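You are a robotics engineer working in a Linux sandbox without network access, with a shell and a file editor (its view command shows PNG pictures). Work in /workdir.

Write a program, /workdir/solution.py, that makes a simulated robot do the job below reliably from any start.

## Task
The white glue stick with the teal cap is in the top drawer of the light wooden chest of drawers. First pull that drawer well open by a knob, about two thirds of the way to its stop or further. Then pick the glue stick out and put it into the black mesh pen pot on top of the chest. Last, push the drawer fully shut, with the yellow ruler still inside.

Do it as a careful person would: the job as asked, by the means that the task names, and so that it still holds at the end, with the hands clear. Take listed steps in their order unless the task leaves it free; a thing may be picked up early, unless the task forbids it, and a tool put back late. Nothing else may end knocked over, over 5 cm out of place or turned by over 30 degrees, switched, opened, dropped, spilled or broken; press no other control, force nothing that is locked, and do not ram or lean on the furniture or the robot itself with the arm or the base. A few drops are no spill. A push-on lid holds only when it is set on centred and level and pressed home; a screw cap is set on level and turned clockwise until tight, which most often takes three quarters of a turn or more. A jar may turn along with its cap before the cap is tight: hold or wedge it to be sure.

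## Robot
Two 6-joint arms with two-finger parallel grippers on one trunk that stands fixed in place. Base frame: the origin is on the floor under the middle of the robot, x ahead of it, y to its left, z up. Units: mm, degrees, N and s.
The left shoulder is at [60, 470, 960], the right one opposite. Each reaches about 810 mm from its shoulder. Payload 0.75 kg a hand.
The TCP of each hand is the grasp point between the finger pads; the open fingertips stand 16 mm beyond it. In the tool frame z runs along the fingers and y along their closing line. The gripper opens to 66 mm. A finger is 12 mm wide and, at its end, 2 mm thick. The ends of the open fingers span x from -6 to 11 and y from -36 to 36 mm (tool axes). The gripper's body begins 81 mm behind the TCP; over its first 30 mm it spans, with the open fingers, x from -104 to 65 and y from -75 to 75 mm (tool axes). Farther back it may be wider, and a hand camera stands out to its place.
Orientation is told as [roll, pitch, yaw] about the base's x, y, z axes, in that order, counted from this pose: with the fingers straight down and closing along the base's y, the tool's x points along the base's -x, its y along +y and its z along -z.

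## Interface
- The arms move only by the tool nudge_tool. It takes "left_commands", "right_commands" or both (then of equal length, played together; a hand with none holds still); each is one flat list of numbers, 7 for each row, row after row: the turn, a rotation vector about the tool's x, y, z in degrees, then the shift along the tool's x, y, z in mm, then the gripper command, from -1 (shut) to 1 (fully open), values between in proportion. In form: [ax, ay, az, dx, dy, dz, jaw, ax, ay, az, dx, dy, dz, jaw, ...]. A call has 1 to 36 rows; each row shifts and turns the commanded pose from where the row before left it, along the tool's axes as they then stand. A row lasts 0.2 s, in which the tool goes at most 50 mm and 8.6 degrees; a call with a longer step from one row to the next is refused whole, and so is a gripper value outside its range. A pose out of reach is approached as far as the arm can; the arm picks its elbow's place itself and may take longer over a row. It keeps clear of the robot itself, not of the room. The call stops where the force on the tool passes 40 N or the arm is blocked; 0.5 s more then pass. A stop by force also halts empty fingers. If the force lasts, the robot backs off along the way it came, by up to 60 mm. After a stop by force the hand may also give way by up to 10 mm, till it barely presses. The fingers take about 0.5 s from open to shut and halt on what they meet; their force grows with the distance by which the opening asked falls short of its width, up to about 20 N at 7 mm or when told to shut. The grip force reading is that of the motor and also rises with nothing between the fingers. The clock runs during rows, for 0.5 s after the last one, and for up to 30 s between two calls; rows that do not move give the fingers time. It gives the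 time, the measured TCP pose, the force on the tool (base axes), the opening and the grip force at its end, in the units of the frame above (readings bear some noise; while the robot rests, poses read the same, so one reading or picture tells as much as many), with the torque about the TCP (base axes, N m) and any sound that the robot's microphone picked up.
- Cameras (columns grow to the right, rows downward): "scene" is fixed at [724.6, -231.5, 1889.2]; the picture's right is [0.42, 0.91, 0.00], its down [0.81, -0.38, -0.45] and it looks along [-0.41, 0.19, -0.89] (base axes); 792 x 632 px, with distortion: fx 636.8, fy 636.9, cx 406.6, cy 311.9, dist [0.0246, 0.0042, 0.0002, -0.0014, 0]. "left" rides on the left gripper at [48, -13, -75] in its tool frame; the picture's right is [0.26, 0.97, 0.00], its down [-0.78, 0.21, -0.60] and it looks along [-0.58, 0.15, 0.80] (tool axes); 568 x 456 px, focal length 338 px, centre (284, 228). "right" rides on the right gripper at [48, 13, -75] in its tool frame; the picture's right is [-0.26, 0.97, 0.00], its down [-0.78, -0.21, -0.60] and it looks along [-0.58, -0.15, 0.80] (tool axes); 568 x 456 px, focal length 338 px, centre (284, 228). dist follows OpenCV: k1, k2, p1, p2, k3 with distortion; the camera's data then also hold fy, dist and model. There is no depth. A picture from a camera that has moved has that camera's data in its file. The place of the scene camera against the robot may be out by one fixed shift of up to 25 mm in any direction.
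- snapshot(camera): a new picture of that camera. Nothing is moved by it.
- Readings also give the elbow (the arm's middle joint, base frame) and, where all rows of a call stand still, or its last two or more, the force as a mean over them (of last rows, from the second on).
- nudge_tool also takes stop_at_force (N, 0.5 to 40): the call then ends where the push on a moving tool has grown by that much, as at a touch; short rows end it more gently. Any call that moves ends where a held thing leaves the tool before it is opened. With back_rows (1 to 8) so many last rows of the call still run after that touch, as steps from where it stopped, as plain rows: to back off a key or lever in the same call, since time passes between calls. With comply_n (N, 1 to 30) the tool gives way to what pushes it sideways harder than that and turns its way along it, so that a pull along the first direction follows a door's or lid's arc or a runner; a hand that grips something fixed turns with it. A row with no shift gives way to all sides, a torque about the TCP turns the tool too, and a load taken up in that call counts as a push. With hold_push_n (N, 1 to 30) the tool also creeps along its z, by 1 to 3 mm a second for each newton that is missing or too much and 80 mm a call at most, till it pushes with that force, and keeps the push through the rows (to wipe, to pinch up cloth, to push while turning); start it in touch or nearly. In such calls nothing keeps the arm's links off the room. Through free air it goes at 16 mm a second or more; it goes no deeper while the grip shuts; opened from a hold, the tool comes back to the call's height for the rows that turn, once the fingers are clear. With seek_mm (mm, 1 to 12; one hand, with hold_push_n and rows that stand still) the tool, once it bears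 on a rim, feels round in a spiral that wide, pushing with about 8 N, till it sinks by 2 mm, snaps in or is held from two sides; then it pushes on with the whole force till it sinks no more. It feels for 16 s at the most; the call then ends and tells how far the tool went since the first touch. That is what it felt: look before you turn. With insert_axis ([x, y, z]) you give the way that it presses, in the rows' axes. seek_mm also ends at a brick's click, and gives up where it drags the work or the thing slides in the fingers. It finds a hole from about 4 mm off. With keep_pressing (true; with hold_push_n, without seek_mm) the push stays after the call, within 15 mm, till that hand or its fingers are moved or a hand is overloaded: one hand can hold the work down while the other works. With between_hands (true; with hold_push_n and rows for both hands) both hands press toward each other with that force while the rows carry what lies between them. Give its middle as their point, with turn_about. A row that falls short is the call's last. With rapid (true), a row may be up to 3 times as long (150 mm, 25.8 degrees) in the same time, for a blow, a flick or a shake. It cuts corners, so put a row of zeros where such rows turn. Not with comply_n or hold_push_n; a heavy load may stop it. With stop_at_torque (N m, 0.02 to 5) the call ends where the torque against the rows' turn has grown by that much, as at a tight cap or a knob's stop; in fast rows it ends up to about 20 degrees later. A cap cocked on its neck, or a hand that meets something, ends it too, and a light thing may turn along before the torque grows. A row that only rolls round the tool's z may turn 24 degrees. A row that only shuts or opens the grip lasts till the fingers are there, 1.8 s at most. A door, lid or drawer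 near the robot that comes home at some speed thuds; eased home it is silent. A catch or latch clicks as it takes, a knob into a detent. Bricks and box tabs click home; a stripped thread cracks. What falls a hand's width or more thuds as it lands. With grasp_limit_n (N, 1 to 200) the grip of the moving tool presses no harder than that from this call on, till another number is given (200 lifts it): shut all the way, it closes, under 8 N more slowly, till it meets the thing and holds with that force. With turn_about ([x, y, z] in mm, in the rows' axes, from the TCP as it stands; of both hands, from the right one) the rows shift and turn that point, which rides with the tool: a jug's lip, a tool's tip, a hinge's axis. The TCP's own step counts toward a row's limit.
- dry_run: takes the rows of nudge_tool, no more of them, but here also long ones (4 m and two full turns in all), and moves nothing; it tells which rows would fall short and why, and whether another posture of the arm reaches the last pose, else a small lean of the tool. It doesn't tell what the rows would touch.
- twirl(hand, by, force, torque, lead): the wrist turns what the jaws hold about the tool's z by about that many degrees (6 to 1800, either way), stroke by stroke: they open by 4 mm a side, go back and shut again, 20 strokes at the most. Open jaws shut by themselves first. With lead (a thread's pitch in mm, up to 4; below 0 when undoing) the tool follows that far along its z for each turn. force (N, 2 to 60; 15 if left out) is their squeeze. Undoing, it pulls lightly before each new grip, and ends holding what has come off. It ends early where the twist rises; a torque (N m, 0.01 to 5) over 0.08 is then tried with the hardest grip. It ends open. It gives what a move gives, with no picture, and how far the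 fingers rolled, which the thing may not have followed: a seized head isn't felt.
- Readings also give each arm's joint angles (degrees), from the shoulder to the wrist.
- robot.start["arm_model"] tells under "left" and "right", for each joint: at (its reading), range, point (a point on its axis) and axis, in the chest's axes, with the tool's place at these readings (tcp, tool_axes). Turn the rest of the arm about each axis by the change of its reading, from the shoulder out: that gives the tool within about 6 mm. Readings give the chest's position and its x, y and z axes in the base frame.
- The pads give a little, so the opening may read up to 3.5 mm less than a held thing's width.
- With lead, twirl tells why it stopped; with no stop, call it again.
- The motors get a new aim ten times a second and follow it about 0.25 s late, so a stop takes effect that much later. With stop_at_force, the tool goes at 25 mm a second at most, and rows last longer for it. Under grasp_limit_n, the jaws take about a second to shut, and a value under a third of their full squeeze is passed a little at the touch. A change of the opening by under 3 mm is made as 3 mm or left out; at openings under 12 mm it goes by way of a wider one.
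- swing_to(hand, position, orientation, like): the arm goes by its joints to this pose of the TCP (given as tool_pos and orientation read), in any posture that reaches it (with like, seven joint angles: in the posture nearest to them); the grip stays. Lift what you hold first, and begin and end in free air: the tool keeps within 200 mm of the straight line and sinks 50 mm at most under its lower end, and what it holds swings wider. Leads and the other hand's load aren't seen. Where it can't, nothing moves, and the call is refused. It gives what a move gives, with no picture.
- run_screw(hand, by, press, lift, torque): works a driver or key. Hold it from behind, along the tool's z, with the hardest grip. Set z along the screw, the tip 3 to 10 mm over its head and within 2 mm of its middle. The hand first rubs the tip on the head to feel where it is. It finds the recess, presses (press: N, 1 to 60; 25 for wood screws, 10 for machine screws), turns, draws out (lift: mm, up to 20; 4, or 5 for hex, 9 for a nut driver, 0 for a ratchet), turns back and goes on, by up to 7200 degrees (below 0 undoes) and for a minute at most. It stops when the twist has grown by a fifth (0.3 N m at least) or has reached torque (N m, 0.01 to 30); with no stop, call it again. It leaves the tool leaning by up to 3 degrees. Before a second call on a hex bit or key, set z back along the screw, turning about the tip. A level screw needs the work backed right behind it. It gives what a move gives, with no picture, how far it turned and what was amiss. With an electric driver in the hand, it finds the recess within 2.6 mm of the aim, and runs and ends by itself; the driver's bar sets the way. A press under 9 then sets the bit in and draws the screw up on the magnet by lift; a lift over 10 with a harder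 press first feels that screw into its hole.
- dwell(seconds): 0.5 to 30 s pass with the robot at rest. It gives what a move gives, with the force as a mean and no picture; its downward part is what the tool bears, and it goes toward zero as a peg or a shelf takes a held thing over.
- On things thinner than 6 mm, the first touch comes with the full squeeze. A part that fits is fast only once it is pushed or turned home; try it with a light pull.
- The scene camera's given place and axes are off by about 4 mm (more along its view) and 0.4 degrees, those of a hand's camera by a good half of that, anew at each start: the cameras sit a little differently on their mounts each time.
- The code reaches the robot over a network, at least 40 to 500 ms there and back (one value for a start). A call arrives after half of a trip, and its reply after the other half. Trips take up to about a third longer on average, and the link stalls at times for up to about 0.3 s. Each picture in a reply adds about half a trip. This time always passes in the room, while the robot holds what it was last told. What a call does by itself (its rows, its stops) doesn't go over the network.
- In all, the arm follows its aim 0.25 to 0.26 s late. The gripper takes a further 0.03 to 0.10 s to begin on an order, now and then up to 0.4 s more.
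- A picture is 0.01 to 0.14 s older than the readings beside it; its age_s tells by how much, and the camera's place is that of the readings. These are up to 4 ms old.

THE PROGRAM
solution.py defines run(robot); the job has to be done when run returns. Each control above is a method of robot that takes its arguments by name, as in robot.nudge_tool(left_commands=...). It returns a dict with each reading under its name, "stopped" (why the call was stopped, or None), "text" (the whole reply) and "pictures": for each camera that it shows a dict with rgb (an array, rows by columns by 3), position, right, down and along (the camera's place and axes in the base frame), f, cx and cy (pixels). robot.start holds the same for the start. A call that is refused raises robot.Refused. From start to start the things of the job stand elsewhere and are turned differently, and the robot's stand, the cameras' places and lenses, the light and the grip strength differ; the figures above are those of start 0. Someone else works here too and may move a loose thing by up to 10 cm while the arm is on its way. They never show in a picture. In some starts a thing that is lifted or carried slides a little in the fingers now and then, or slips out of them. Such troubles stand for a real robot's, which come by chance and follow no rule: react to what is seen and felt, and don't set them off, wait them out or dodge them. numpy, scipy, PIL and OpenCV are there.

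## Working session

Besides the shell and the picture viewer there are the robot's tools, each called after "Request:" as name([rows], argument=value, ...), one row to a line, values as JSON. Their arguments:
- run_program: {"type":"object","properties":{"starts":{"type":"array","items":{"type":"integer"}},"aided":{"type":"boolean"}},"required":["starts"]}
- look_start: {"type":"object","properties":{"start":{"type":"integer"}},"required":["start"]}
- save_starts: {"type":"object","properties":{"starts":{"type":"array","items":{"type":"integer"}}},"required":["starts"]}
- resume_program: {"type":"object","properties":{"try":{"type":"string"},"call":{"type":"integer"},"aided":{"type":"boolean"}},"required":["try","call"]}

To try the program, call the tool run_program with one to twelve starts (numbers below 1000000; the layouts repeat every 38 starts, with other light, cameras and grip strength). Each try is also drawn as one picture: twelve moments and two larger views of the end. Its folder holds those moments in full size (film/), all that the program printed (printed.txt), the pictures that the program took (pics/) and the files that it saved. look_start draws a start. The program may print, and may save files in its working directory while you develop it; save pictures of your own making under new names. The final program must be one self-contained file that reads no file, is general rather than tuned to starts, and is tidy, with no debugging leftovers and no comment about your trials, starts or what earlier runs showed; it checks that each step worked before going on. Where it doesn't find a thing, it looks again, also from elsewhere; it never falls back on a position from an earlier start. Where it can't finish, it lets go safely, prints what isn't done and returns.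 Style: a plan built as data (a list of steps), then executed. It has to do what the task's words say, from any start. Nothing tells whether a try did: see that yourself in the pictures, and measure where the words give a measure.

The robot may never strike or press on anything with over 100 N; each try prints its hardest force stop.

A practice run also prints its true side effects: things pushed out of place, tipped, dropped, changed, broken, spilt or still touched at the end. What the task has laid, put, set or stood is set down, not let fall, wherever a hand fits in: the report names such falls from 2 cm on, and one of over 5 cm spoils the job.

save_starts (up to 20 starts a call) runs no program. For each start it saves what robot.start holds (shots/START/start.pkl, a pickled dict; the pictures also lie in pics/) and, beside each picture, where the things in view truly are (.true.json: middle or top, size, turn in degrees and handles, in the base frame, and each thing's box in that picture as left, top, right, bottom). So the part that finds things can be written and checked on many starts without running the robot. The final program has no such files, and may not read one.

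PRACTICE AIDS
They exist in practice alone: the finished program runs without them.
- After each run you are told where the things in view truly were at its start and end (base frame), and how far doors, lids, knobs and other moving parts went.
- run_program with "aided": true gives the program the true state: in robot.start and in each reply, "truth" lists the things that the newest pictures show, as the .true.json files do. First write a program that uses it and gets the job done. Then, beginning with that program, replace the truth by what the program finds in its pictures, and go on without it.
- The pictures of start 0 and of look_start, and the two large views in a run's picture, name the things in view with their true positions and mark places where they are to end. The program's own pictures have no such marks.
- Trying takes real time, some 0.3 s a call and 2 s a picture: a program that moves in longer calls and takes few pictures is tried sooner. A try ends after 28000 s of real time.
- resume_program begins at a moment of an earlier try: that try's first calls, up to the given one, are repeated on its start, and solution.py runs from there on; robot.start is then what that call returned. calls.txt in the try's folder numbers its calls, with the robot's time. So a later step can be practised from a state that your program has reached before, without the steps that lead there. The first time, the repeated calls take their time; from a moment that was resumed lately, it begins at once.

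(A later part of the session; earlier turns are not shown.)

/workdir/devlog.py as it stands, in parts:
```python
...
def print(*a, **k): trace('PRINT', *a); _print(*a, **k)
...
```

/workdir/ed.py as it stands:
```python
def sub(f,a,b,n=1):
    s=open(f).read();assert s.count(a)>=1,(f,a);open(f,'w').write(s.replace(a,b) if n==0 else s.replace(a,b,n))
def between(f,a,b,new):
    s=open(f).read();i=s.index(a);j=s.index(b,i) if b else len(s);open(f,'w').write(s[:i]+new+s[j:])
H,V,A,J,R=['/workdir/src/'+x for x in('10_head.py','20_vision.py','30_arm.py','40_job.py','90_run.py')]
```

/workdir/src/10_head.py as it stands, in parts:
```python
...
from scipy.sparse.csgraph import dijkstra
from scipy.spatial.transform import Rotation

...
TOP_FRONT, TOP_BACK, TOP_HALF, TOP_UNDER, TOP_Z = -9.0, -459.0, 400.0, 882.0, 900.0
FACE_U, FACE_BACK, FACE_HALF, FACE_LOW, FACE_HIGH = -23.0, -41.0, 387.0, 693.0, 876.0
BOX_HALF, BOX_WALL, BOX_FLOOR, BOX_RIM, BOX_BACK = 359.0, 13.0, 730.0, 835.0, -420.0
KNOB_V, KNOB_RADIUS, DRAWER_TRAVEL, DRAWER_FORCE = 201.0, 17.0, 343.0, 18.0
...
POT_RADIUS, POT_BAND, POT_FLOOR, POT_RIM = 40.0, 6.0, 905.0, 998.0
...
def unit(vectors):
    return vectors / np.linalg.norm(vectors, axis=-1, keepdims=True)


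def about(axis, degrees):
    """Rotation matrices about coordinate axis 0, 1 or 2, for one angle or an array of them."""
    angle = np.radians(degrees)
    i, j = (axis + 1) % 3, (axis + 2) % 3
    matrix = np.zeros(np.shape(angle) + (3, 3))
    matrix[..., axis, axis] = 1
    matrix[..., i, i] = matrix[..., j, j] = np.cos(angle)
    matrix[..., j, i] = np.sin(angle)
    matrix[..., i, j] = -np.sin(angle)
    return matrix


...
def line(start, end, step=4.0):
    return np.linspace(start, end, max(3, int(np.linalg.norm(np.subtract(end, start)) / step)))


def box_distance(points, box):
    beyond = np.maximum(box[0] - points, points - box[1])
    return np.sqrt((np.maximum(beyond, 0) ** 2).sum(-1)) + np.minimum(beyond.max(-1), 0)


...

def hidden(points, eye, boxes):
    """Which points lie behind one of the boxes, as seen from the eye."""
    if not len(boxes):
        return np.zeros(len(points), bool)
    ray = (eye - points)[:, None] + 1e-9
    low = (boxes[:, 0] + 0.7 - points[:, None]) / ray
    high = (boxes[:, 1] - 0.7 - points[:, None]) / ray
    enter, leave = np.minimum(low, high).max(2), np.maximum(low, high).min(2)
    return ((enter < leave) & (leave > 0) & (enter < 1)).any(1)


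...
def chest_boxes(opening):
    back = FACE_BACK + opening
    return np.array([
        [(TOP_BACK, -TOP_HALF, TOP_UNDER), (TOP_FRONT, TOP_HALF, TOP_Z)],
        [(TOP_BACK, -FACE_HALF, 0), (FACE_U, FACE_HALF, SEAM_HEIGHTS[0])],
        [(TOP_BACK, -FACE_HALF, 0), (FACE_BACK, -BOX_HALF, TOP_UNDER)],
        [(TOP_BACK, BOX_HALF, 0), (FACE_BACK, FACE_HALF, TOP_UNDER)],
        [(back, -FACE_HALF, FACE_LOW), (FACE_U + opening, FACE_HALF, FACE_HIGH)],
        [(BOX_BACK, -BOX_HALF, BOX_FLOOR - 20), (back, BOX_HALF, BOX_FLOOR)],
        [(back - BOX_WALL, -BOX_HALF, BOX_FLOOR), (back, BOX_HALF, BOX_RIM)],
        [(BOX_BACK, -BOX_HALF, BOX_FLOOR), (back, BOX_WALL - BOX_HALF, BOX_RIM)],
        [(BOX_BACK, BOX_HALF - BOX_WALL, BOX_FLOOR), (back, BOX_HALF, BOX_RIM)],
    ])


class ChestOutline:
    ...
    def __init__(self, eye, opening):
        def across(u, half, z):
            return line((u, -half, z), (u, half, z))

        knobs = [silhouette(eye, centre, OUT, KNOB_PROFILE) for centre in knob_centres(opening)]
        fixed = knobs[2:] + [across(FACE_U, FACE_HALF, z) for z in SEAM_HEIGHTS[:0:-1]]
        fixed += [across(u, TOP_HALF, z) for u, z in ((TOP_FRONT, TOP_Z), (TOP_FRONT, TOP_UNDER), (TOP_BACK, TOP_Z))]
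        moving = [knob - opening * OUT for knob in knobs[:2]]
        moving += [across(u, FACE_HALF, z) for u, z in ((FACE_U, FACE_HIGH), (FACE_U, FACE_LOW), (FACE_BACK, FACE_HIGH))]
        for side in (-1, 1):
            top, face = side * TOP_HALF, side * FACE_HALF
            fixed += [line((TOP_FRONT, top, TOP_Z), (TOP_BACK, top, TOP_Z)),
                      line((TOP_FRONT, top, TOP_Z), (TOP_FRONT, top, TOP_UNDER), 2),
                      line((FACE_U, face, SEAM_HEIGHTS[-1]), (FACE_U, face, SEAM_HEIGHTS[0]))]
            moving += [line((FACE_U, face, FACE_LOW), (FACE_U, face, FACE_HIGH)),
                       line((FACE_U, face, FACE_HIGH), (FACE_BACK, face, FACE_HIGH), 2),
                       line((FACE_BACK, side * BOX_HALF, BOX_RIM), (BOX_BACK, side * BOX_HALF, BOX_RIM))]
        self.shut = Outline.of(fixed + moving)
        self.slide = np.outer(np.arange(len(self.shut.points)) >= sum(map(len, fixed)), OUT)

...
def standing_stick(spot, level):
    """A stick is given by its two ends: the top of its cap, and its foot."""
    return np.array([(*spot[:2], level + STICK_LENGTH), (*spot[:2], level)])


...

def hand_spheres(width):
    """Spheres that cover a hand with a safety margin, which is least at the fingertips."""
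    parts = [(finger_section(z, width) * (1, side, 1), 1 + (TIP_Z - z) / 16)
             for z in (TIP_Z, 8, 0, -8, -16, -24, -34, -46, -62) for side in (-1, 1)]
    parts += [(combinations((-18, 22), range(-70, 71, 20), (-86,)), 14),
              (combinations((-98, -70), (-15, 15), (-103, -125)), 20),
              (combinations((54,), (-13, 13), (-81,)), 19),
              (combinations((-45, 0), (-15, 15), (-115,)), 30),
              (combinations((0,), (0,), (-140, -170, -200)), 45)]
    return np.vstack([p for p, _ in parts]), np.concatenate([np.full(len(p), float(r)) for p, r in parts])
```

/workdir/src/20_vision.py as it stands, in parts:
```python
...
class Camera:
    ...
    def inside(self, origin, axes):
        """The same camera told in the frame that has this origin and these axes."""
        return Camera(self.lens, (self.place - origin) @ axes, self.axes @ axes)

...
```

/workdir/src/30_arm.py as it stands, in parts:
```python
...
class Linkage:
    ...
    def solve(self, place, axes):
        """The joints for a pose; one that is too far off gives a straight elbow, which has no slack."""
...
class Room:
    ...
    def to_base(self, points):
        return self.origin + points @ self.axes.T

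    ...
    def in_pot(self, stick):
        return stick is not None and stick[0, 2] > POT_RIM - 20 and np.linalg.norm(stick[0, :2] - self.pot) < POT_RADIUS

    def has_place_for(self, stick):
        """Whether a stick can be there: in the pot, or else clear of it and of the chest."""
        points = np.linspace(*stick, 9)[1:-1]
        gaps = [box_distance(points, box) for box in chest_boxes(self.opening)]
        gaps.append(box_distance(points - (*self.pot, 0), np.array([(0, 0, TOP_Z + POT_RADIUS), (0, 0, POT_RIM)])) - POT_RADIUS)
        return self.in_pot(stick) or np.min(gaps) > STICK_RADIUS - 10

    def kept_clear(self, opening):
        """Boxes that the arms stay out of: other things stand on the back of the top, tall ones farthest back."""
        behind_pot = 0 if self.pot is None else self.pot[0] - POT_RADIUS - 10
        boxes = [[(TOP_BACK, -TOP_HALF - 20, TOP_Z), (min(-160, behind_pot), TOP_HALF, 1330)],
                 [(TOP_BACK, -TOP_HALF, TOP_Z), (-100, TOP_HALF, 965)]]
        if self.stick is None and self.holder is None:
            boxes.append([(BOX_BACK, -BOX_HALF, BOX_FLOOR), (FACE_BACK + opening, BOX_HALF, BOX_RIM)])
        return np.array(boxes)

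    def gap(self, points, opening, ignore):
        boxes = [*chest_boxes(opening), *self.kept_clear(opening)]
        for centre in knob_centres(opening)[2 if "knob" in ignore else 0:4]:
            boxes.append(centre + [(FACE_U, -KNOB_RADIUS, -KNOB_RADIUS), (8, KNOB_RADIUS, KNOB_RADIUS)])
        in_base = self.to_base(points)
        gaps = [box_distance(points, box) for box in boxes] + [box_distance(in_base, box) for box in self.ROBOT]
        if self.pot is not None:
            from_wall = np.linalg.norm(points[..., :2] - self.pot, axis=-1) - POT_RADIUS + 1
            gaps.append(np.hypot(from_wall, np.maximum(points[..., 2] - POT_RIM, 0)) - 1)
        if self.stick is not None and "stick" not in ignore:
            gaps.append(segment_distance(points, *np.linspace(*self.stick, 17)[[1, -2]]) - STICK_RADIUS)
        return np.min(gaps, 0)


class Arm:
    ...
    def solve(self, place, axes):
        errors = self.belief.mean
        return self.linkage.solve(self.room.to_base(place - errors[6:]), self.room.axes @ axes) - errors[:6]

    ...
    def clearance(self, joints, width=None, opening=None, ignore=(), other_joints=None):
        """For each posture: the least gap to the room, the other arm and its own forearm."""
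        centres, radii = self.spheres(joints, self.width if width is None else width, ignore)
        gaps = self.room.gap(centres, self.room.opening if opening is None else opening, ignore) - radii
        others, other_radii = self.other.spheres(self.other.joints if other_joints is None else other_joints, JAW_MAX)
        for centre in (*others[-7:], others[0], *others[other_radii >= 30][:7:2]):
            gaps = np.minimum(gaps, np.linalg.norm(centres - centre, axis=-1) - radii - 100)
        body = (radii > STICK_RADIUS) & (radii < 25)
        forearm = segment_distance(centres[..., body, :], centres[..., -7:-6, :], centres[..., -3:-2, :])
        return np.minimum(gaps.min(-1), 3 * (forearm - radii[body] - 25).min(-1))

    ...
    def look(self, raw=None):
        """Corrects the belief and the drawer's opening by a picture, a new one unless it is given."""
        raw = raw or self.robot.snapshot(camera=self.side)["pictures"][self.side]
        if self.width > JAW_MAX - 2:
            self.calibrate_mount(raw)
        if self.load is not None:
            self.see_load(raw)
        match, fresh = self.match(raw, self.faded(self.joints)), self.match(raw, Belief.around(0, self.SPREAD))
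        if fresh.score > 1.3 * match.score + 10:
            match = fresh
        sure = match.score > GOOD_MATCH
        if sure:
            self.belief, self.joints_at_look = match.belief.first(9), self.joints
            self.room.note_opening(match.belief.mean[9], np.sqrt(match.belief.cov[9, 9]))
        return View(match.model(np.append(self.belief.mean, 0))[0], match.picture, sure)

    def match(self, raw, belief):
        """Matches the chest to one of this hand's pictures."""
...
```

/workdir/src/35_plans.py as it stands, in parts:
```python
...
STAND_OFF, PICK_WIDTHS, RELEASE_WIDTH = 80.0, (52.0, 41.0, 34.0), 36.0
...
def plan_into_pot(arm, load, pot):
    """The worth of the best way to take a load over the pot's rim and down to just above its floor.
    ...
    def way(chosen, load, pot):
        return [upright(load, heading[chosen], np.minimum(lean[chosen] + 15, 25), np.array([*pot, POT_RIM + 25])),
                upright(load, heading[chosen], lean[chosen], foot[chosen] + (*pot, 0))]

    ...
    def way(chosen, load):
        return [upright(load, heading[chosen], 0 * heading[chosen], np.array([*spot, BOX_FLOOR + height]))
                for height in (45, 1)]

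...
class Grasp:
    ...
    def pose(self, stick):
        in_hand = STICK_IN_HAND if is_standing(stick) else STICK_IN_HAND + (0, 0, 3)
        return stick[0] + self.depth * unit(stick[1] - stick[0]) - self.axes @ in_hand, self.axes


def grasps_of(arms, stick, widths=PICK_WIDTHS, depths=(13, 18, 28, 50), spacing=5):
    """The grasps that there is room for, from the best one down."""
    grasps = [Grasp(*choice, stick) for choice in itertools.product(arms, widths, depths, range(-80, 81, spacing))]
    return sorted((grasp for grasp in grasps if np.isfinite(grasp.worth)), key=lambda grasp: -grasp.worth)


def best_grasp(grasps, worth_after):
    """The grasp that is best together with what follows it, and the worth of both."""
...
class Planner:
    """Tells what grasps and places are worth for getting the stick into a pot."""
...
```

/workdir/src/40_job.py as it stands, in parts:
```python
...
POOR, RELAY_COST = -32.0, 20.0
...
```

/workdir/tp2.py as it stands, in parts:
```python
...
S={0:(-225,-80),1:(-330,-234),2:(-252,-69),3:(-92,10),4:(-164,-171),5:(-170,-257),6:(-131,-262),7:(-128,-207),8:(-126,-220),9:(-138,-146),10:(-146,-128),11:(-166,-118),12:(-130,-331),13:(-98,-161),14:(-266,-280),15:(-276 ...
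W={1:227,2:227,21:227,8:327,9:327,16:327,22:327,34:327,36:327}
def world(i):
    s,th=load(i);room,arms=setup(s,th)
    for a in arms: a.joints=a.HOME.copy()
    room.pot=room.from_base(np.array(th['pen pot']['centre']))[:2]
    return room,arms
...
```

```bash
cd /workdir; python3 - <<'EOF'
from ed import *
P='/workdir/src/35_plans.py'
sub(H,'359.0, 13.0, 730.0, 835.0, -420.0','359.0, 12.0, 730.0, 846.0, -420.0')
sub(H,'''        for side in (-1, 1):
            top, face = side * TOP_HALF, side * FACE_HALF
''','''        front, back, inner = FACE_BACK - BOX_WALL, BOX_BACK + BOX_WALL, BOX_HALF - BOX_WALL
        moving += [across(u, inner, z) for u, z in ((FACE_BACK, BOX_RIM), (front, BOX_RIM), (front, BOX_FLOOR), (back, BOX_FLOOR))]
        for side in (-1, 1):
            top, face = side * TOP_HALF, side * FACE_HALF
''')
sub(H,''',
                       line((FACE_BACK, side * BOX_HALF, BOX_RIM), (BOX_BACK, side * BOX_HALF, BOX_RIM))]
''',''']
            moving += [line((front, side * v, z), (back, side * v, z))
                       for v, z in ((BOX_HALF, BOX_RIM), (inner, BOX_RIM), (inner, BOX_FLOOR))]
''')
sub(H,'''        [(BOX_BACK, -BOX_HALF, BOX_FLOOR), (back, BOX_WALL''','''        [(BOX_BACK + opening, -BOX_HALF, BOX_FLOOR), (BOX_BACK + BOX_WALL + opening, BOX_HALF, BOX_RIM)],
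        [(BOX_BACK, -BOX_HALF, BOX_FLOOR), (back, BOX_WALL''')
between(H,'def box_distance','def hidden','''def box_distance(points, boxes):
    """How far points are from the nearest of one or more boxes; below 0 inside."""
    parts, least = np.ascontiguousarray(np.moveaxis(points, -1, 0), np.float32), np.float32(np.inf)
    for box in np.reshape(boxes, (-1, 2, 3)).astype(np.float32):
        x, y, z = (np.maximum(low - part, part - high) for part, low, high in zip(parts, *box))
        outside = np.sqrt(np.maximum(x, 0) ** 2 + np.maximum(y, 0) ** 2 + np.maximum(z, 0) ** 2)
        least = np.minimum(least, outside + np.minimum(np.maximum(np.maximum(x, y), z), 0))
    return least


def segment_distance(points, start, end):
    along = end - start
    share = np.clip(dot(points - start, along) / dot(along, along), 0, 1)
    apart = points - start - share[..., None] * along
    return np.sqrt(dot(apart, apart))


''')
sub(H,'def about(axis','''def dot(vectors, others):
    return np.einsum("...i,...i", vectors, others)


def about(axis''')
sub(A,'''        in_base = self.to_base(points)
        gaps = [box_distance(points, box) for box in boxes] + [box_distance(in_base, box) for box in self.ROBOT]
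''','''        gaps = [box_distance(points, boxes), box_distance(self.to_base(points), self.ROBOT)]
''')
sub(A,"from_wall = np.linalg.norm(points[..., :2] - self.pot, axis=-1) - POT_RADIUS + 1","from_wall = np.hypot(points[..., 0] - self.pot[0], points[..., 1] - self.pot[1]) - POT_RADIUS + 1")
sub(A,'''        for centre in (*others[-7:], others[0], *others[other_radii >= 30][:7:2]):
            gaps = np.minimum(gaps, np.linalg.norm(centres - centre, axis=-1) - radii - 100)
''','''        apart = cdist([*others[-7:], others[0], *others[other_radii >= 30][:7:2]], centres.reshape(-1, 3)).min(0)
        gaps = np.minimum(gaps, apart.reshape(gaps.shape) - radii - 100)
''')
sub(H,'from scipy.spatial.transform','from scipy.spatial.distance import cdist\nfrom scipy.spatial.transform')
sub(H,'def hand_spheres','@functools.cache\ndef hand_spheres')
between(A,'        gaps = [box_distance(points, box) for box in chest_boxes','    def kept_clear','''        from_pot = segment_distance(points, *np.array([(*self.pot, TOP_Z), (*self.pot, POT_RIM)])) - POT_RADIUS
        return self.in_pot(stick) or min(from_pot.min(), box_distance(points, chest_boxes(self.opening)).min()) > 2

''')
sub(A,'fresh.score > 1.3 * match.score + 10','fresh.score > 1.5 * max(match.score, 10) + 25')
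EOF
cat > tp3.py <<'EOF'
from tp2 import *
def show(g,room):
    if not g: return 'NONE'
    a=g.arm;p=g.pose(room.stick);l=g.load;w,way=plan_into_pot(a,l,room.pot);e,r=way(l,room.pot);foot=r[0]+r[1]@l[1];d=r[1]@unit(l[1]-l[0])
    return f"{a.side[0]} {g.worth:.0f} w{g.width:.0f} d{g.depth} a{g.angle} cl {a.clearance(a.solve(*p),g.width,ignore=['stick']):.0f} | rel {w:.0f} fall {foot[2]-905:.0f} lean {np.degrees(np.arccos(-d[2]*.99999)):.0f} cl {a.clearance(a.solve(*r),RELEASE_WIDTH,ignore=['stick']):.0f} el {a.solve(*e)[2]:.0f} {a.solve(*r)[2]:.0f}"
for i in map(int,sys.argv[1:]):
    room,arms=world(i);wide=W.get(i,343);out=f'{i}';P=Planner(arms,room.pot)
    for t in sorted({min(275,wide),wide}):
        room.opening=t;room.stick=standing_stick(np.add(S[i],(t,0)),BOX_FLOOR);t0=time.time()
        G=grasps_of(arms,room.stick);t1=time.time()
        g,w=best_grasp(G,P.into_pot)
        out+=f' [{t}] {w:.0f}: {show(g,room)} {t1-t0:.0f}+{time.time()-t1:.0f}s'
        if w>POOR: break
        out+=f' pick {G and (G[0].arm.side[0],round(G[0].worth))}'
    print(out,flush=True)
EOF
export OMP_NUM_THREADS=1; (python3 tp3.py $(seq 0 2 37) > v/o1.txt 2>&1 &  python3 tp3.py $(seq 1 2 37) > v/o2.txt 2>&1; wait); sort -n v/o1.txt v/o2.txt
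```

```text
0 [275] -37: l -17 w52 d13 a-55 cl 7 | rel -20 fall 22 lean 5 cl 10 el 99 95 1+3s pick ('l', -13) [343] -29: l -14 w52 d13 a-45 cl 8 | rel -15 fall 15 lean 10 cl 7 el 78 77 2+1s
1 [227] -inf: NONE 1+0s pick []
2 [227] -50: r -10 w52 d18 a-60 cl 12 | rel -41 fall 36 lean 10 cl 10 el 54 40 1+1s pick ('r', -10)
3 [275] -inf: NONE 1+0s pick ('r', -18) [343] -inf: NONE 1+0s pick ('r', -5)
4 [275] -25: l -9 w52 d13 a-45 cl 23 | rel -16 fall 15 lean 0 cl 6 el 59 38 2+1s
5 [275] -14: l -3 w52 d18 a5 cl 27 | rel -11 fall 15 lean 0 cl 8 el 47 40 2+2s
6 [275] -13: l -3 w52 d18 a0 cl 21 | rel -10 fall 15 lean 0 cl 9 el 43 37 2+3s
7 [275] -19: l -8 w52 d13 a-35 cl 24 | rel -11 fall 15 lean 0 cl 8 el 53 36 2+1s
8 [275] -31: l -10 w52 d13 a-45 cl 15 | rel -21 fall 22 lean 5 cl 9 el 58 35 3+1s
9 [275] -35: l -11 w52 d13 a-60 cl 34 | rel -24 fall 22 lean 0 cl 7 el 56 36 3+1s pick ('l', -4) [327] -35: l -9 w52 d13 a50 cl 29 | rel -25 fall 22 lean 5 cl 7 el 56 34 3+1s pick ('r', -4)
10 [275] -30: l -10 w52 d13 a-50 cl 25 | rel -20 fall 22 lean 0 cl 9 el 55 35 2+1s
11 [275] -26: l -10 w52 d13 a-45 cl 11 | rel -16 fall 15 lean 0 cl 6 el 60 40 2+1s
12 [275] -52: l -28 w52 d13 a35 cl 3 | rel -24 fall 22 lean 10 cl 8 el 61 41 2+0s pick ('l', -16) [343] -52: l -28 w52 d13 a35 cl 3 | rel -24 fall 22 lean 10 cl 8 el 61 41 2+0s pick ('l', -16)
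13 [275] -17: l -8 w52 d13 a-30 cl 14 | rel -9 fall 15 lean 0 cl 9 el 60 41 3+3s
14 [275] -22: l -9 w52 d13 a40 cl 12 | rel -13 fall 15 lean 10 cl 8 el 75 70 2+1s
15 [275] -inf: NONE 1+0s pick [] [343] -92: l -45 w52 d13 a-25 cl 0 | rel -47 fall 36 lean 20 cl 12 el 32 34 2+0s pick ('l', -32)
16 [275] -16: l -7 w52 d13 a15 cl 12 | rel -9 fall 15 lean 0 cl 10 el 60 56 2+3s
17 [275] -20: l -9 w52 d13 a-35 cl 14 | rel -11 fall 15 lean 0 cl 8 el 57 37 3+1s
18 [275] -18: l -9 w52 d13 a-30 cl 12 | rel -9 fall 15 lean 0 cl 9 el 59 39 2+1s
19 [275] -58: l -46 w34 d13 a35 cl 1 | rel -12 fall 15 lean 0 cl 8 el 54 32 2+0s pick ('l', -43) [343] -58: l -46 w34 d13 a35 cl 1 | rel -12 fall 15 lean 0 cl 8 el 54 32 3+0s pick ('l', -43)
20 [275] -26: l -16 w41 d13 a-30 cl 8 | rel -9 fall 15 lean 0 cl 9 el 61 43 2+1s
21 [227] -33: l -10 w52 d13 a-25 cl 12 | rel -23 fall 15 lean 10 cl 4 el 56 30 4+1s pick ('l', -3)
22 [275] -30: l -10 w52 d13 a-50 cl 15 | rel -20 fall 22 lean 0 cl 9 el 54 36 2+2s
23 [275] -inf: NONE 1+0s pick [] [343] -inf: NONE 1+0s pick ('r', -10)
24 [275] -33: l -10 w52 d13 a-55 cl 14 | rel -23 fall 22 lean 0 cl 8 el 52 33 2+2s pick ('l', -5) [343] -33: l -10 w52 d13 a-55 cl 14 | rel -23 fall 22 lean 0 cl 8 el 52 33 3+0s pick ('l', -4)
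25 [275] -17: l -4 w52 d18 a20 cl 16 | rel -12 fall 15 lean 0 cl 8 el 54 50 2+2s
26 [275] -17: l -8 w52 d13 a-25 cl 18 | rel -9 fall 15 lean 0 cl 10 el 57 38 3+2s
27 [275] -19: l -9 w52 d13 a-35 cl 12 | rel -10 fall 15 lean 5 cl 9 el 52 45 2+3s
28 [275] -28: r -11 w52 d13 a-50 cl 11 | rel -17 fall 15 lean 10 cl 6 el 91 88 2+3s
29 [275] -30: l -10 w52 d13 a-50 cl 27 | rel -20 fall 22 lean 0 cl 9 el 55 36 2+1s
30 [275] -18: l -8 w52 d13 a-30 cl 20 | rel -10 fall 15 lean 0 cl 9 el 56 33 2+2s
31 [275] -28: l -17 w41 d13 a-35 cl 8 | rel -11 fall 15 lean 0 cl 8 el 58 38 2+1s
32 [275] -25: l -9 w52 d13 a-45 cl 27 | rel -16 fall 15 lean 0 cl 6 el 61 41 1+1s
33 [275] -15: l -3 w52 d18 a-5 cl 18 | rel -12 fall 15 lean 5 cl 8 el 49 32 2+2s
34 [275] -32: l -10 w52 d13 a-40 cl 15 | rel -22 fall 22 lean 5 cl 8 el 55 35 4+1s pick ('l', -3) [327] -29: l -10 w52 d13 a-50 cl 12 | rel -19 fall 22 lean 0 cl 10 el 59 37 4+1s
35 [275] -25: l -10 w52 d13 a-45 cl 13 | rel -16 fall 15 lean 0 cl 6 el 61 41 2+1s
36 [275] -inf: NONE 2+0s pick ('r', -30) [327] -inf: NONE 2+0s pick ('r', -16)
37 [275] -17: l -7 w52 d13 a15 cl 16 | rel -10 fall 15 lean 5 cl 9 el 52 34 3+1s
```

```bash
cd /workdir; ls; cat build.sh; wc -l src/*.py devlog.py; cat src/10_head.py
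```

```text
base.py
build.sh
devlog.py
ds.py
dv.py
ed.py
fit.py
fits4.pkl
kin.py
lib.py
mont.py
ov.py
pics
probe1.py
probe2.py
runs
shots
sm.sh
solution.py
src
src_ctx3
src_ctx4
start0
startfits.pkl
t1.py
t10.py
t11.py
t12.py
t13.py
t14.py
t15.py
t16.py
t17.py
t18.py
t19.py
t2.py
t20.py
t21.py
t3.py
t30.py
t31.py
t32.py
t33.py
t34.py
t35.py
t36.py
t37.py
t38.py
t39.py
t4.py
t40.py
t41.py
t42.py
t5.py
t50.py
t51.py
t52.py
t53.py
t6.py
t7.py
t8.py
t9.py
tab.py
tp1.py
tp2.py
tp3.py
tp4.py
tv1.py
v
#!/bin/bash
# build.sh [dev]
cd /workdir
python3 - "$1" <<'PY'
import glob,sys
s='\n\n\n'.join(open(f).read().strip('\n') for f in sorted(glob.glob('src/*.py')))+'\n'
if sys.argv[1]=='dev': s+='\n\n'+open('devlog.py').read()
open('solution.py','w').write(s);compile(s,'solution.py','exec');print(len(s.splitlines()),'lines')
PY
  286 src/10_head.py
  359 src/20_vision.py
  349 src/30_arm.py
  158 src/35_plans.py
  386 src/40_job.py
   39 src/90_run.py
   85 devlog.py
 1662 total
"""Open the top drawer, move the glue stick from it into the pen pot, and shut the drawer.

Places are kept in the chest's frame: its origin is on the floor, midway under the two knobs of the
shut top drawer; u points the way the drawers open, v to the right of someone facing them, z up.
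The arms truly stand a few degrees off their readings, so every picture from a hand is first matched
to an edge model of the chest. That gives the joints' errors and the drawer's opening.
Units: mm, degrees and N.
"""
import collections
import functools
import itertools

import cv2
import numpy as np
from scipy.optimize import least_squares
from scipy.sparse.csgraph import dijkstra
from scipy.spatial.distance import cdist
from scipy.spatial.transform import Rotation

OUT, SIDEWAYS, UP = np.eye(3)

# The chest of drawers.
TOP_FRONT, TOP_BACK, TOP_HALF, TOP_UNDER, TOP_Z = -9.0, -459.0, 400.0, 882.0, 900.0
FACE_U, FACE_BACK, FACE_HALF, FACE_LOW, FACE_HIGH = -23.0, -41.0, 387.0, 693.0, 876.0
BOX_HALF, BOX_WALL, BOX_FLOOR, BOX_RIM, BOX_BACK = 359.0, 12.0, 730.0, 846.0, -420.0
KNOB_V, KNOB_RADIUS, DRAWER_TRAVEL, DRAWER_FORCE = 201.0, 17.0, 343.0, 18.0
KNOB_PROFILE = [(-3.0, 16.2), (1.7, KNOB_RADIUS), (7.2, 13.2)]
KNOB_HEIGHTS, SEAM_HEIGHTS = (786.0, 597.0, 395.0, 181.0), (694.0, 500.0, 290.0, 72.0)

# The pen pot and the glue stick.
POT_RADIUS, POT_BAND, POT_FLOOR, POT_RIM = 40.0, 6.0, 905.0, 998.0
STICK_LENGTH, STICK_RADIUS, CAP_LENGTH = 97.0, 12.2, 38.0

# The robot: the plate that carries the arms (base frame), and the hands (tool frame).
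PLATE = np.array([[-242.0, -600.0, 773.0], [174.0, 600.0, 835.0]])
JAW_MAX, TIP_Z = 66.0, 16.0

# A picture shows the chest, or a near stick, where about so many points of its outline lie on edges.
GOOD_MATCH, GOOD_STICK_MATCH = 20, 15


class Failure(Exception):
    """A step that did not work and cannot be mended."""


# ---------------------------------------------------------------- geometry

def unit(vectors):
    return vectors / np.linalg.norm(vectors, axis=-1, keepdims=True)


def dot(vectors, others):
    return np.einsum("...i,...i", vectors, others)


def about(axis, degrees):
    """Rotation matrices about coordinate axis 0, 1 or 2, for one angle or an array of them."""
    angle = np.radians(degrees)
    i, j = (axis + 1) % 3, (axis + 2) % 3
    matrix = np.zeros(np.shape(angle) + (3, 3))
    matrix[..., axis, axis] = 1
    matrix[..., i, i] = matrix[..., j, j] = np.cos(angle)
    matrix[..., j, i] = np.sin(angle)
    matrix[..., i, j] = -np.sin(angle)
    return matrix


def spin(vector):
    return Rotation.from_rotvec(vector, degrees=True).as_matrix()


def spin_of(matrix):
    return Rotation.from_matrix(matrix).as_rotvec(degrees=True)


def turned(matrices, vectors):
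    return np.einsum("...ij,...j->...i", matrices, vectors)


def hand_axes(closing, pointing):
    """Tool axes, as columns, from the fingers' closing line and the way they point."""
    closing, pointing = np.broadcast_arrays(closing, pointing)
    return np.stack([np.cross(closing, pointing), closing, pointing], -1)


def straight(start, end, count):
    """Poses along a straight line, without the first."""
    share = np.arange(1, count + 1)[:, None] / count
    return start[0] + share * (end[0] - start[0]), start[1] @ spin(share * spin_of(start[1].T @ end[1]))


def combinations(*ranges):
    """Every choice of one number from each range, as rows."""
    return np.array(list(itertools.product(*ranges)), float)


def circle(centre, axis, radius, count=40):
    first = unit(np.cross(axis, UP if abs(axis[2]) < 0.9 else OUT))
    angle = np.linspace(0, 2 * np.pi, count, endpoint=False)[:, None]
    return centre + radius * (np.cos(angle) * first + np.sin(angle) * np.cross(axis, first))


def line(start, end, step=4.0):
    return np.linspace(start, end, max(3, int(np.linalg.norm(np.subtract(end, start)) / step)))


def box_distance(points, boxes):
    """How far points are from the nearest of one or more boxes; below 0 inside."""
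    parts, least = np.ascontiguousarray(np.moveaxis(points, -1, 0), np.float32), np.float32(np.inf)
    for box in np.reshape(boxes, (-1, 2, 3)).astype(np.float32):
        x, y, z = (np.maximum(low - part, part - high) for part, low, high in zip(parts, *box))
        outside = np.sqrt(np.maximum(x, 0) ** 2 + np.maximum(y, 0) ** 2 + np.maximum(z, 0) ** 2)
        least = np.minimum(least, outside + np.minimum(np.maximum(np.maximum(x, y), z), 0))
    return least


def segment_distance(points, start, end):
    along = end - start
    share = np.clip(dot(points - start, along) / dot(along, along), 0, 1)
    apart = points - start - share[..., None] * along
    return np.sqrt(dot(apart, apart))


def hidden(points, eye, boxes):
    """Which points lie behind one of the boxes, as seen from the eye."""
    if not len(boxes):
        return np.zeros(len(points), bool)
    ray = (eye - points)[:, None] + 1e-9
    low = (boxes[:, 0] + 0.7 - points[:, None]) / ray
    high = (boxes[:, 1] - 0.7 - points[:, None]) / ray
    enter, leave = np.minimum(low, high).max(2), np.maximum(low, high).min(2)
    return ((enter < leave) & (leave > 0) & (enter < 1)).any(1)


# ---------------------------------------------------------------- shapes

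class Outline:
    """The edges of a thing as points with their directions, and the boxes that may hide them."""

    def __init__(self, points, tangents, boxes):
        self.points, self.tangents, self.boxes = points, tangents, boxes

    @classmethod
    def of(cls, curves, boxes=()):
        return cls(np.vstack(curves), unit(np.vstack([np.gradient(curve, axis=0) for curve in curves])), boxes)


def silhouette(eye, centre, axis, profile, count=80):
    """The contour of a convex turned body, whose profile lists places along the axis with their radii."""
    sight = unit(centre - eye)
    normals = circle(np.zeros(3), sight, 1, 72)
    radial = unit(normals - np.outer(normals @ axis, axis) + 1e-9)
    corners = np.array([centre - eye + height * axis + radius * radial for height, radius in profile])
    outermost = ((corners * normals).sum(-1) / (corners @ sight)).argmax(0)
    loop = corners[outermost, np.arange(len(normals))][[*range(len(normals)), 0]]
    run = np.append(0, np.cumsum(np.linalg.norm(np.diff(loop / (loop @ sight)[:, None], axis=0), axis=1)))
    return eye + np.column_stack([np.interp(np.arange(count) / count * run[-1], run, part) for part in loop.T])


def chest_frame(place):
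    """Origin and axes, in the base frame, of a chest that stands at (x, y, heading)."""
    return np.array([place[0], place[1], 0]), about(2, place[2])


def knob_centres(opening):
    """The middles of the knobs' heads, from the top left one on."""
    return np.array([(opening * (z == KNOB_HEIGHTS[0]), v, z) for z in KNOB_HEIGHTS for v in (-KNOB_V, KNOB_V)])


def chest_boxes(opening):
    back = FACE_BACK + opening
    return np.array([
        [(TOP_BACK, -TOP_HALF, TOP_UNDER), (TOP_FRONT, TOP_HALF, TOP_Z)],
        [(TOP_BACK, -FACE_HALF, 0), (FACE_U, FACE_HALF, SEAM_HEIGHTS[0])],
        [(TOP_BACK, -FACE_HALF, 0), (FACE_BACK, -BOX_HALF, TOP_UNDER)],
        [(TOP_BACK, BOX_HALF, 0), (FACE_BACK, FACE_HALF, TOP_UNDER)],
        [(back, -FACE_HALF, FACE_LOW), (FACE_U + opening, FACE_HALF, FACE_HIGH)],
        [(BOX_BACK, -BOX_HALF, BOX_FLOOR - 20), (back, BOX_HALF, BOX_FLOOR)],
        [(back - BOX_WALL, -BOX_HALF, BOX_FLOOR), (back, BOX_HALF, BOX_RIM)],
        [(BOX_BACK + opening, -BOX_HALF, BOX_FLOOR), (BOX_BACK + BOX_WALL + opening, BOX_HALF, BOX_RIM)],
        [(BOX_BACK, -BOX_HALF, BOX_FLOOR), (back, BOX_WALL - BOX_HALF, BOX_RIM)],
        [(BOX_BACK, BOX_HALF - BOX_WALL, BOX_FLOOR), (back, BOX_HALF, BOX_RIM)],
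    ])


class ChestOutline:
    """The chest's edges as seen from near the eye, with the top drawer at about this opening."""

    def __init__(self, eye, opening):
        def across(u, half, z):
            return line((u, -half, z), (u, half, z))

        knobs = [silhouette(eye, centre, OUT, KNOB_PROFILE) for centre in knob_centres(opening)]
        fixed = knobs[2:] + [across(FACE_U, FACE_HALF, z) for z in SEAM_HEIGHTS[:0:-1]]
        fixed += [across(u, TOP_HALF, z) for u, z in ((TOP_FRONT, TOP_Z), (TOP_FRONT, TOP_UNDER), (TOP_BACK, TOP_Z))]
        moving = [knob - opening * OUT for knob in knobs[:2]]
        moving += [across(u, FACE_HALF, z) for u, z in ((FACE_U, FACE_HIGH), (FACE_U, FACE_LOW), (FACE_BACK, FACE_HIGH))]
        front, back, inner = FACE_BACK - BOX_WALL, BOX_BACK + BOX_WALL, BOX_HALF - BOX_WALL
        moving += [across(u, inner, z) for u, z in ((FACE_BACK, BOX_RIM), (front, BOX_RIM), (front, BOX_FLOOR), (back, BOX_FLOOR))]
        for side in (-1, 1):
            top, face = side * TOP_HALF, side * FACE_HALF
            fixed += [line((TOP_FRONT, top, TOP_Z), (TOP_BACK, top, TOP_Z)),
                      line((TOP_FRONT, top, TOP_Z), (TOP_FRONT, top, TOP_UNDER), 2),
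                      line((FACE_U, face, SEAM_HEIGHTS[-1]), (FACE_U, face, SEAM_HEIGHTS[0]))]
            moving += [line((FACE_U, face, FACE_LOW), (FACE_U, face, FACE_HIGH)),
                       line((FACE_U, face, FACE_HIGH), (FACE_BACK, face, FACE_HIGH), 2)]
            moving += [line((front, side * v, z), (back, side * v, z))
                       for v, z in ((BOX_HALF, BOX_RIM), (inner, BOX_RIM), (inner, BOX_FLOOR))]
        self.shut = Outline.of(fixed + moving)
        self.slide = np.outer(np.arange(len(self.shut.points)) >= sum(map(len, fixed)), OUT)

    def at(self, opening):
        return Outline(self.shut.points + opening * self.slide, self.shut.tangents, chest_boxes(opening))


def plate_outline(eye):
    """The edges at which the robot's plate stands against the floor."""
    (x0, y0, z0), (x1, y1, z1) = PLATE
    corners = [(x0, y0), (x1, y0), (x1, y1), (x0, y1)]
    edges = [line((*corners[k - 1], z), (*corners[k], z), 8) for k in range(4) for z in (z0, z1)]
    return Outline.of([edge for edge in edges if hidden(2 * edge - eye, eye, PLATE[None]).mean() < 0.5])


def pot_outline(centre):
    return Outline.of([circle(np.array([*centre, z]), UP, POT_RADIUS, 90) for z in (TOP_Z, POT_RIM)])


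def standing_stick(spot, level):
    """A stick is given by its two ends: the top of its cap, and its foot."""
    return np.array([(*spot[:2], level + STICK_LENGTH), (*spot[:2], level)])


def lying_stick(cap_and_heading, level):
    u, v, heading = cap_and_heading
    return (u, v, level + STICK_RADIUS) + np.outer((0, STICK_LENGTH) - np.array(CAP_LENGTH / 2), about(2, heading)[:, 0])


def is_standing(stick):
    return stick[0, 2] - stick[1, 2] > STICK_LENGTH / 2


def in_drawer(stick):
    return stick[1, 2] < BOX_RIM


def stick_contour(eye, stick, length=STICK_LENGTH):
    """The contour of so much of a stick, counted from the top of its cap."""
    profile = [(0, 3.7), (0.9, 9.8), (1.6, 11.5), (3.3, STICK_RADIUS), (length, STICK_RADIUS)]
    return silhouette(eye, stick[0], unit(stick[1] - stick[0]), profile, 120)


def stick_outline(eye, stick, boxes=()):
    """The contour of a stick, and the near side of the line where its cap ends."""
    axis = unit(stick[1] - stick[0])
    side, angle = unit(np.cross(axis, eye - stick[0])), np.linspace(-1.1, 1.1, 24)[:, None]
    seam = stick[0] + CAP_LENGTH * axis + STICK_RADIUS * (np.cos(angle) * np.cross(side, axis) + np.sin(angle) * side)
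    return Outline.of([stick_contour(eye, stick), seam], boxes)


def finger_section(z, width):
    """Corners of the finger on the tool's +y side, cut across at z."""
    back = min(TIP_Z - z, 64)
    return np.array([(x, width / 2 + y, z) for x in (-1.1 - 0.38 * back, 8.7 + 0.24 * back)
                     for y in (0, 2 + 0.42 * min(back, 48))])


def finger_outline():
    """The edges of the open fingers that a hand's camera sees against the room."""
    corner = (-1.1, 33.0, 16.0)
    edges = [(corner, (7.4, 33.2, 16.4)), (corner, (-18.3, 37.7, -31.7)), ((8.5, 35.1, 16.0), (14.0, 46.2, -10.6))]
    return Outline.of([line(*edge, 1)[1:] * (1, side, 1) for edge in edges for side in (-1, 1)])


@functools.cache
def hand_spheres(width):
    """Spheres that cover a hand with a safety margin, which is least at the fingertips."""
    parts = [(finger_section(z, width) * (1, side, 1), 1 + (TIP_Z - z) / 16)
             for z in (TIP_Z, 8, 0, -8, -16, -24, -34, -46, -62) for side in (-1, 1)]
    parts += [(combinations((-18, 22), range(-70, 71, 20), (-86,)), 14),
              (combinations((-98, -70), (-15, 15), (-103, -125)), 20),
              (combinations((54,), (-13, 13), (-81,)), 19),
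              (combinations((-45, 0), (-15, 15), (-115,)), 30),
              (combinations((0,), (0,), (-140, -170, -200)), 45)]
    return np.vstack([p for p, _ in parts]), np.concatenate([np.full(len(p), float(r)) for p, r in parts])
```

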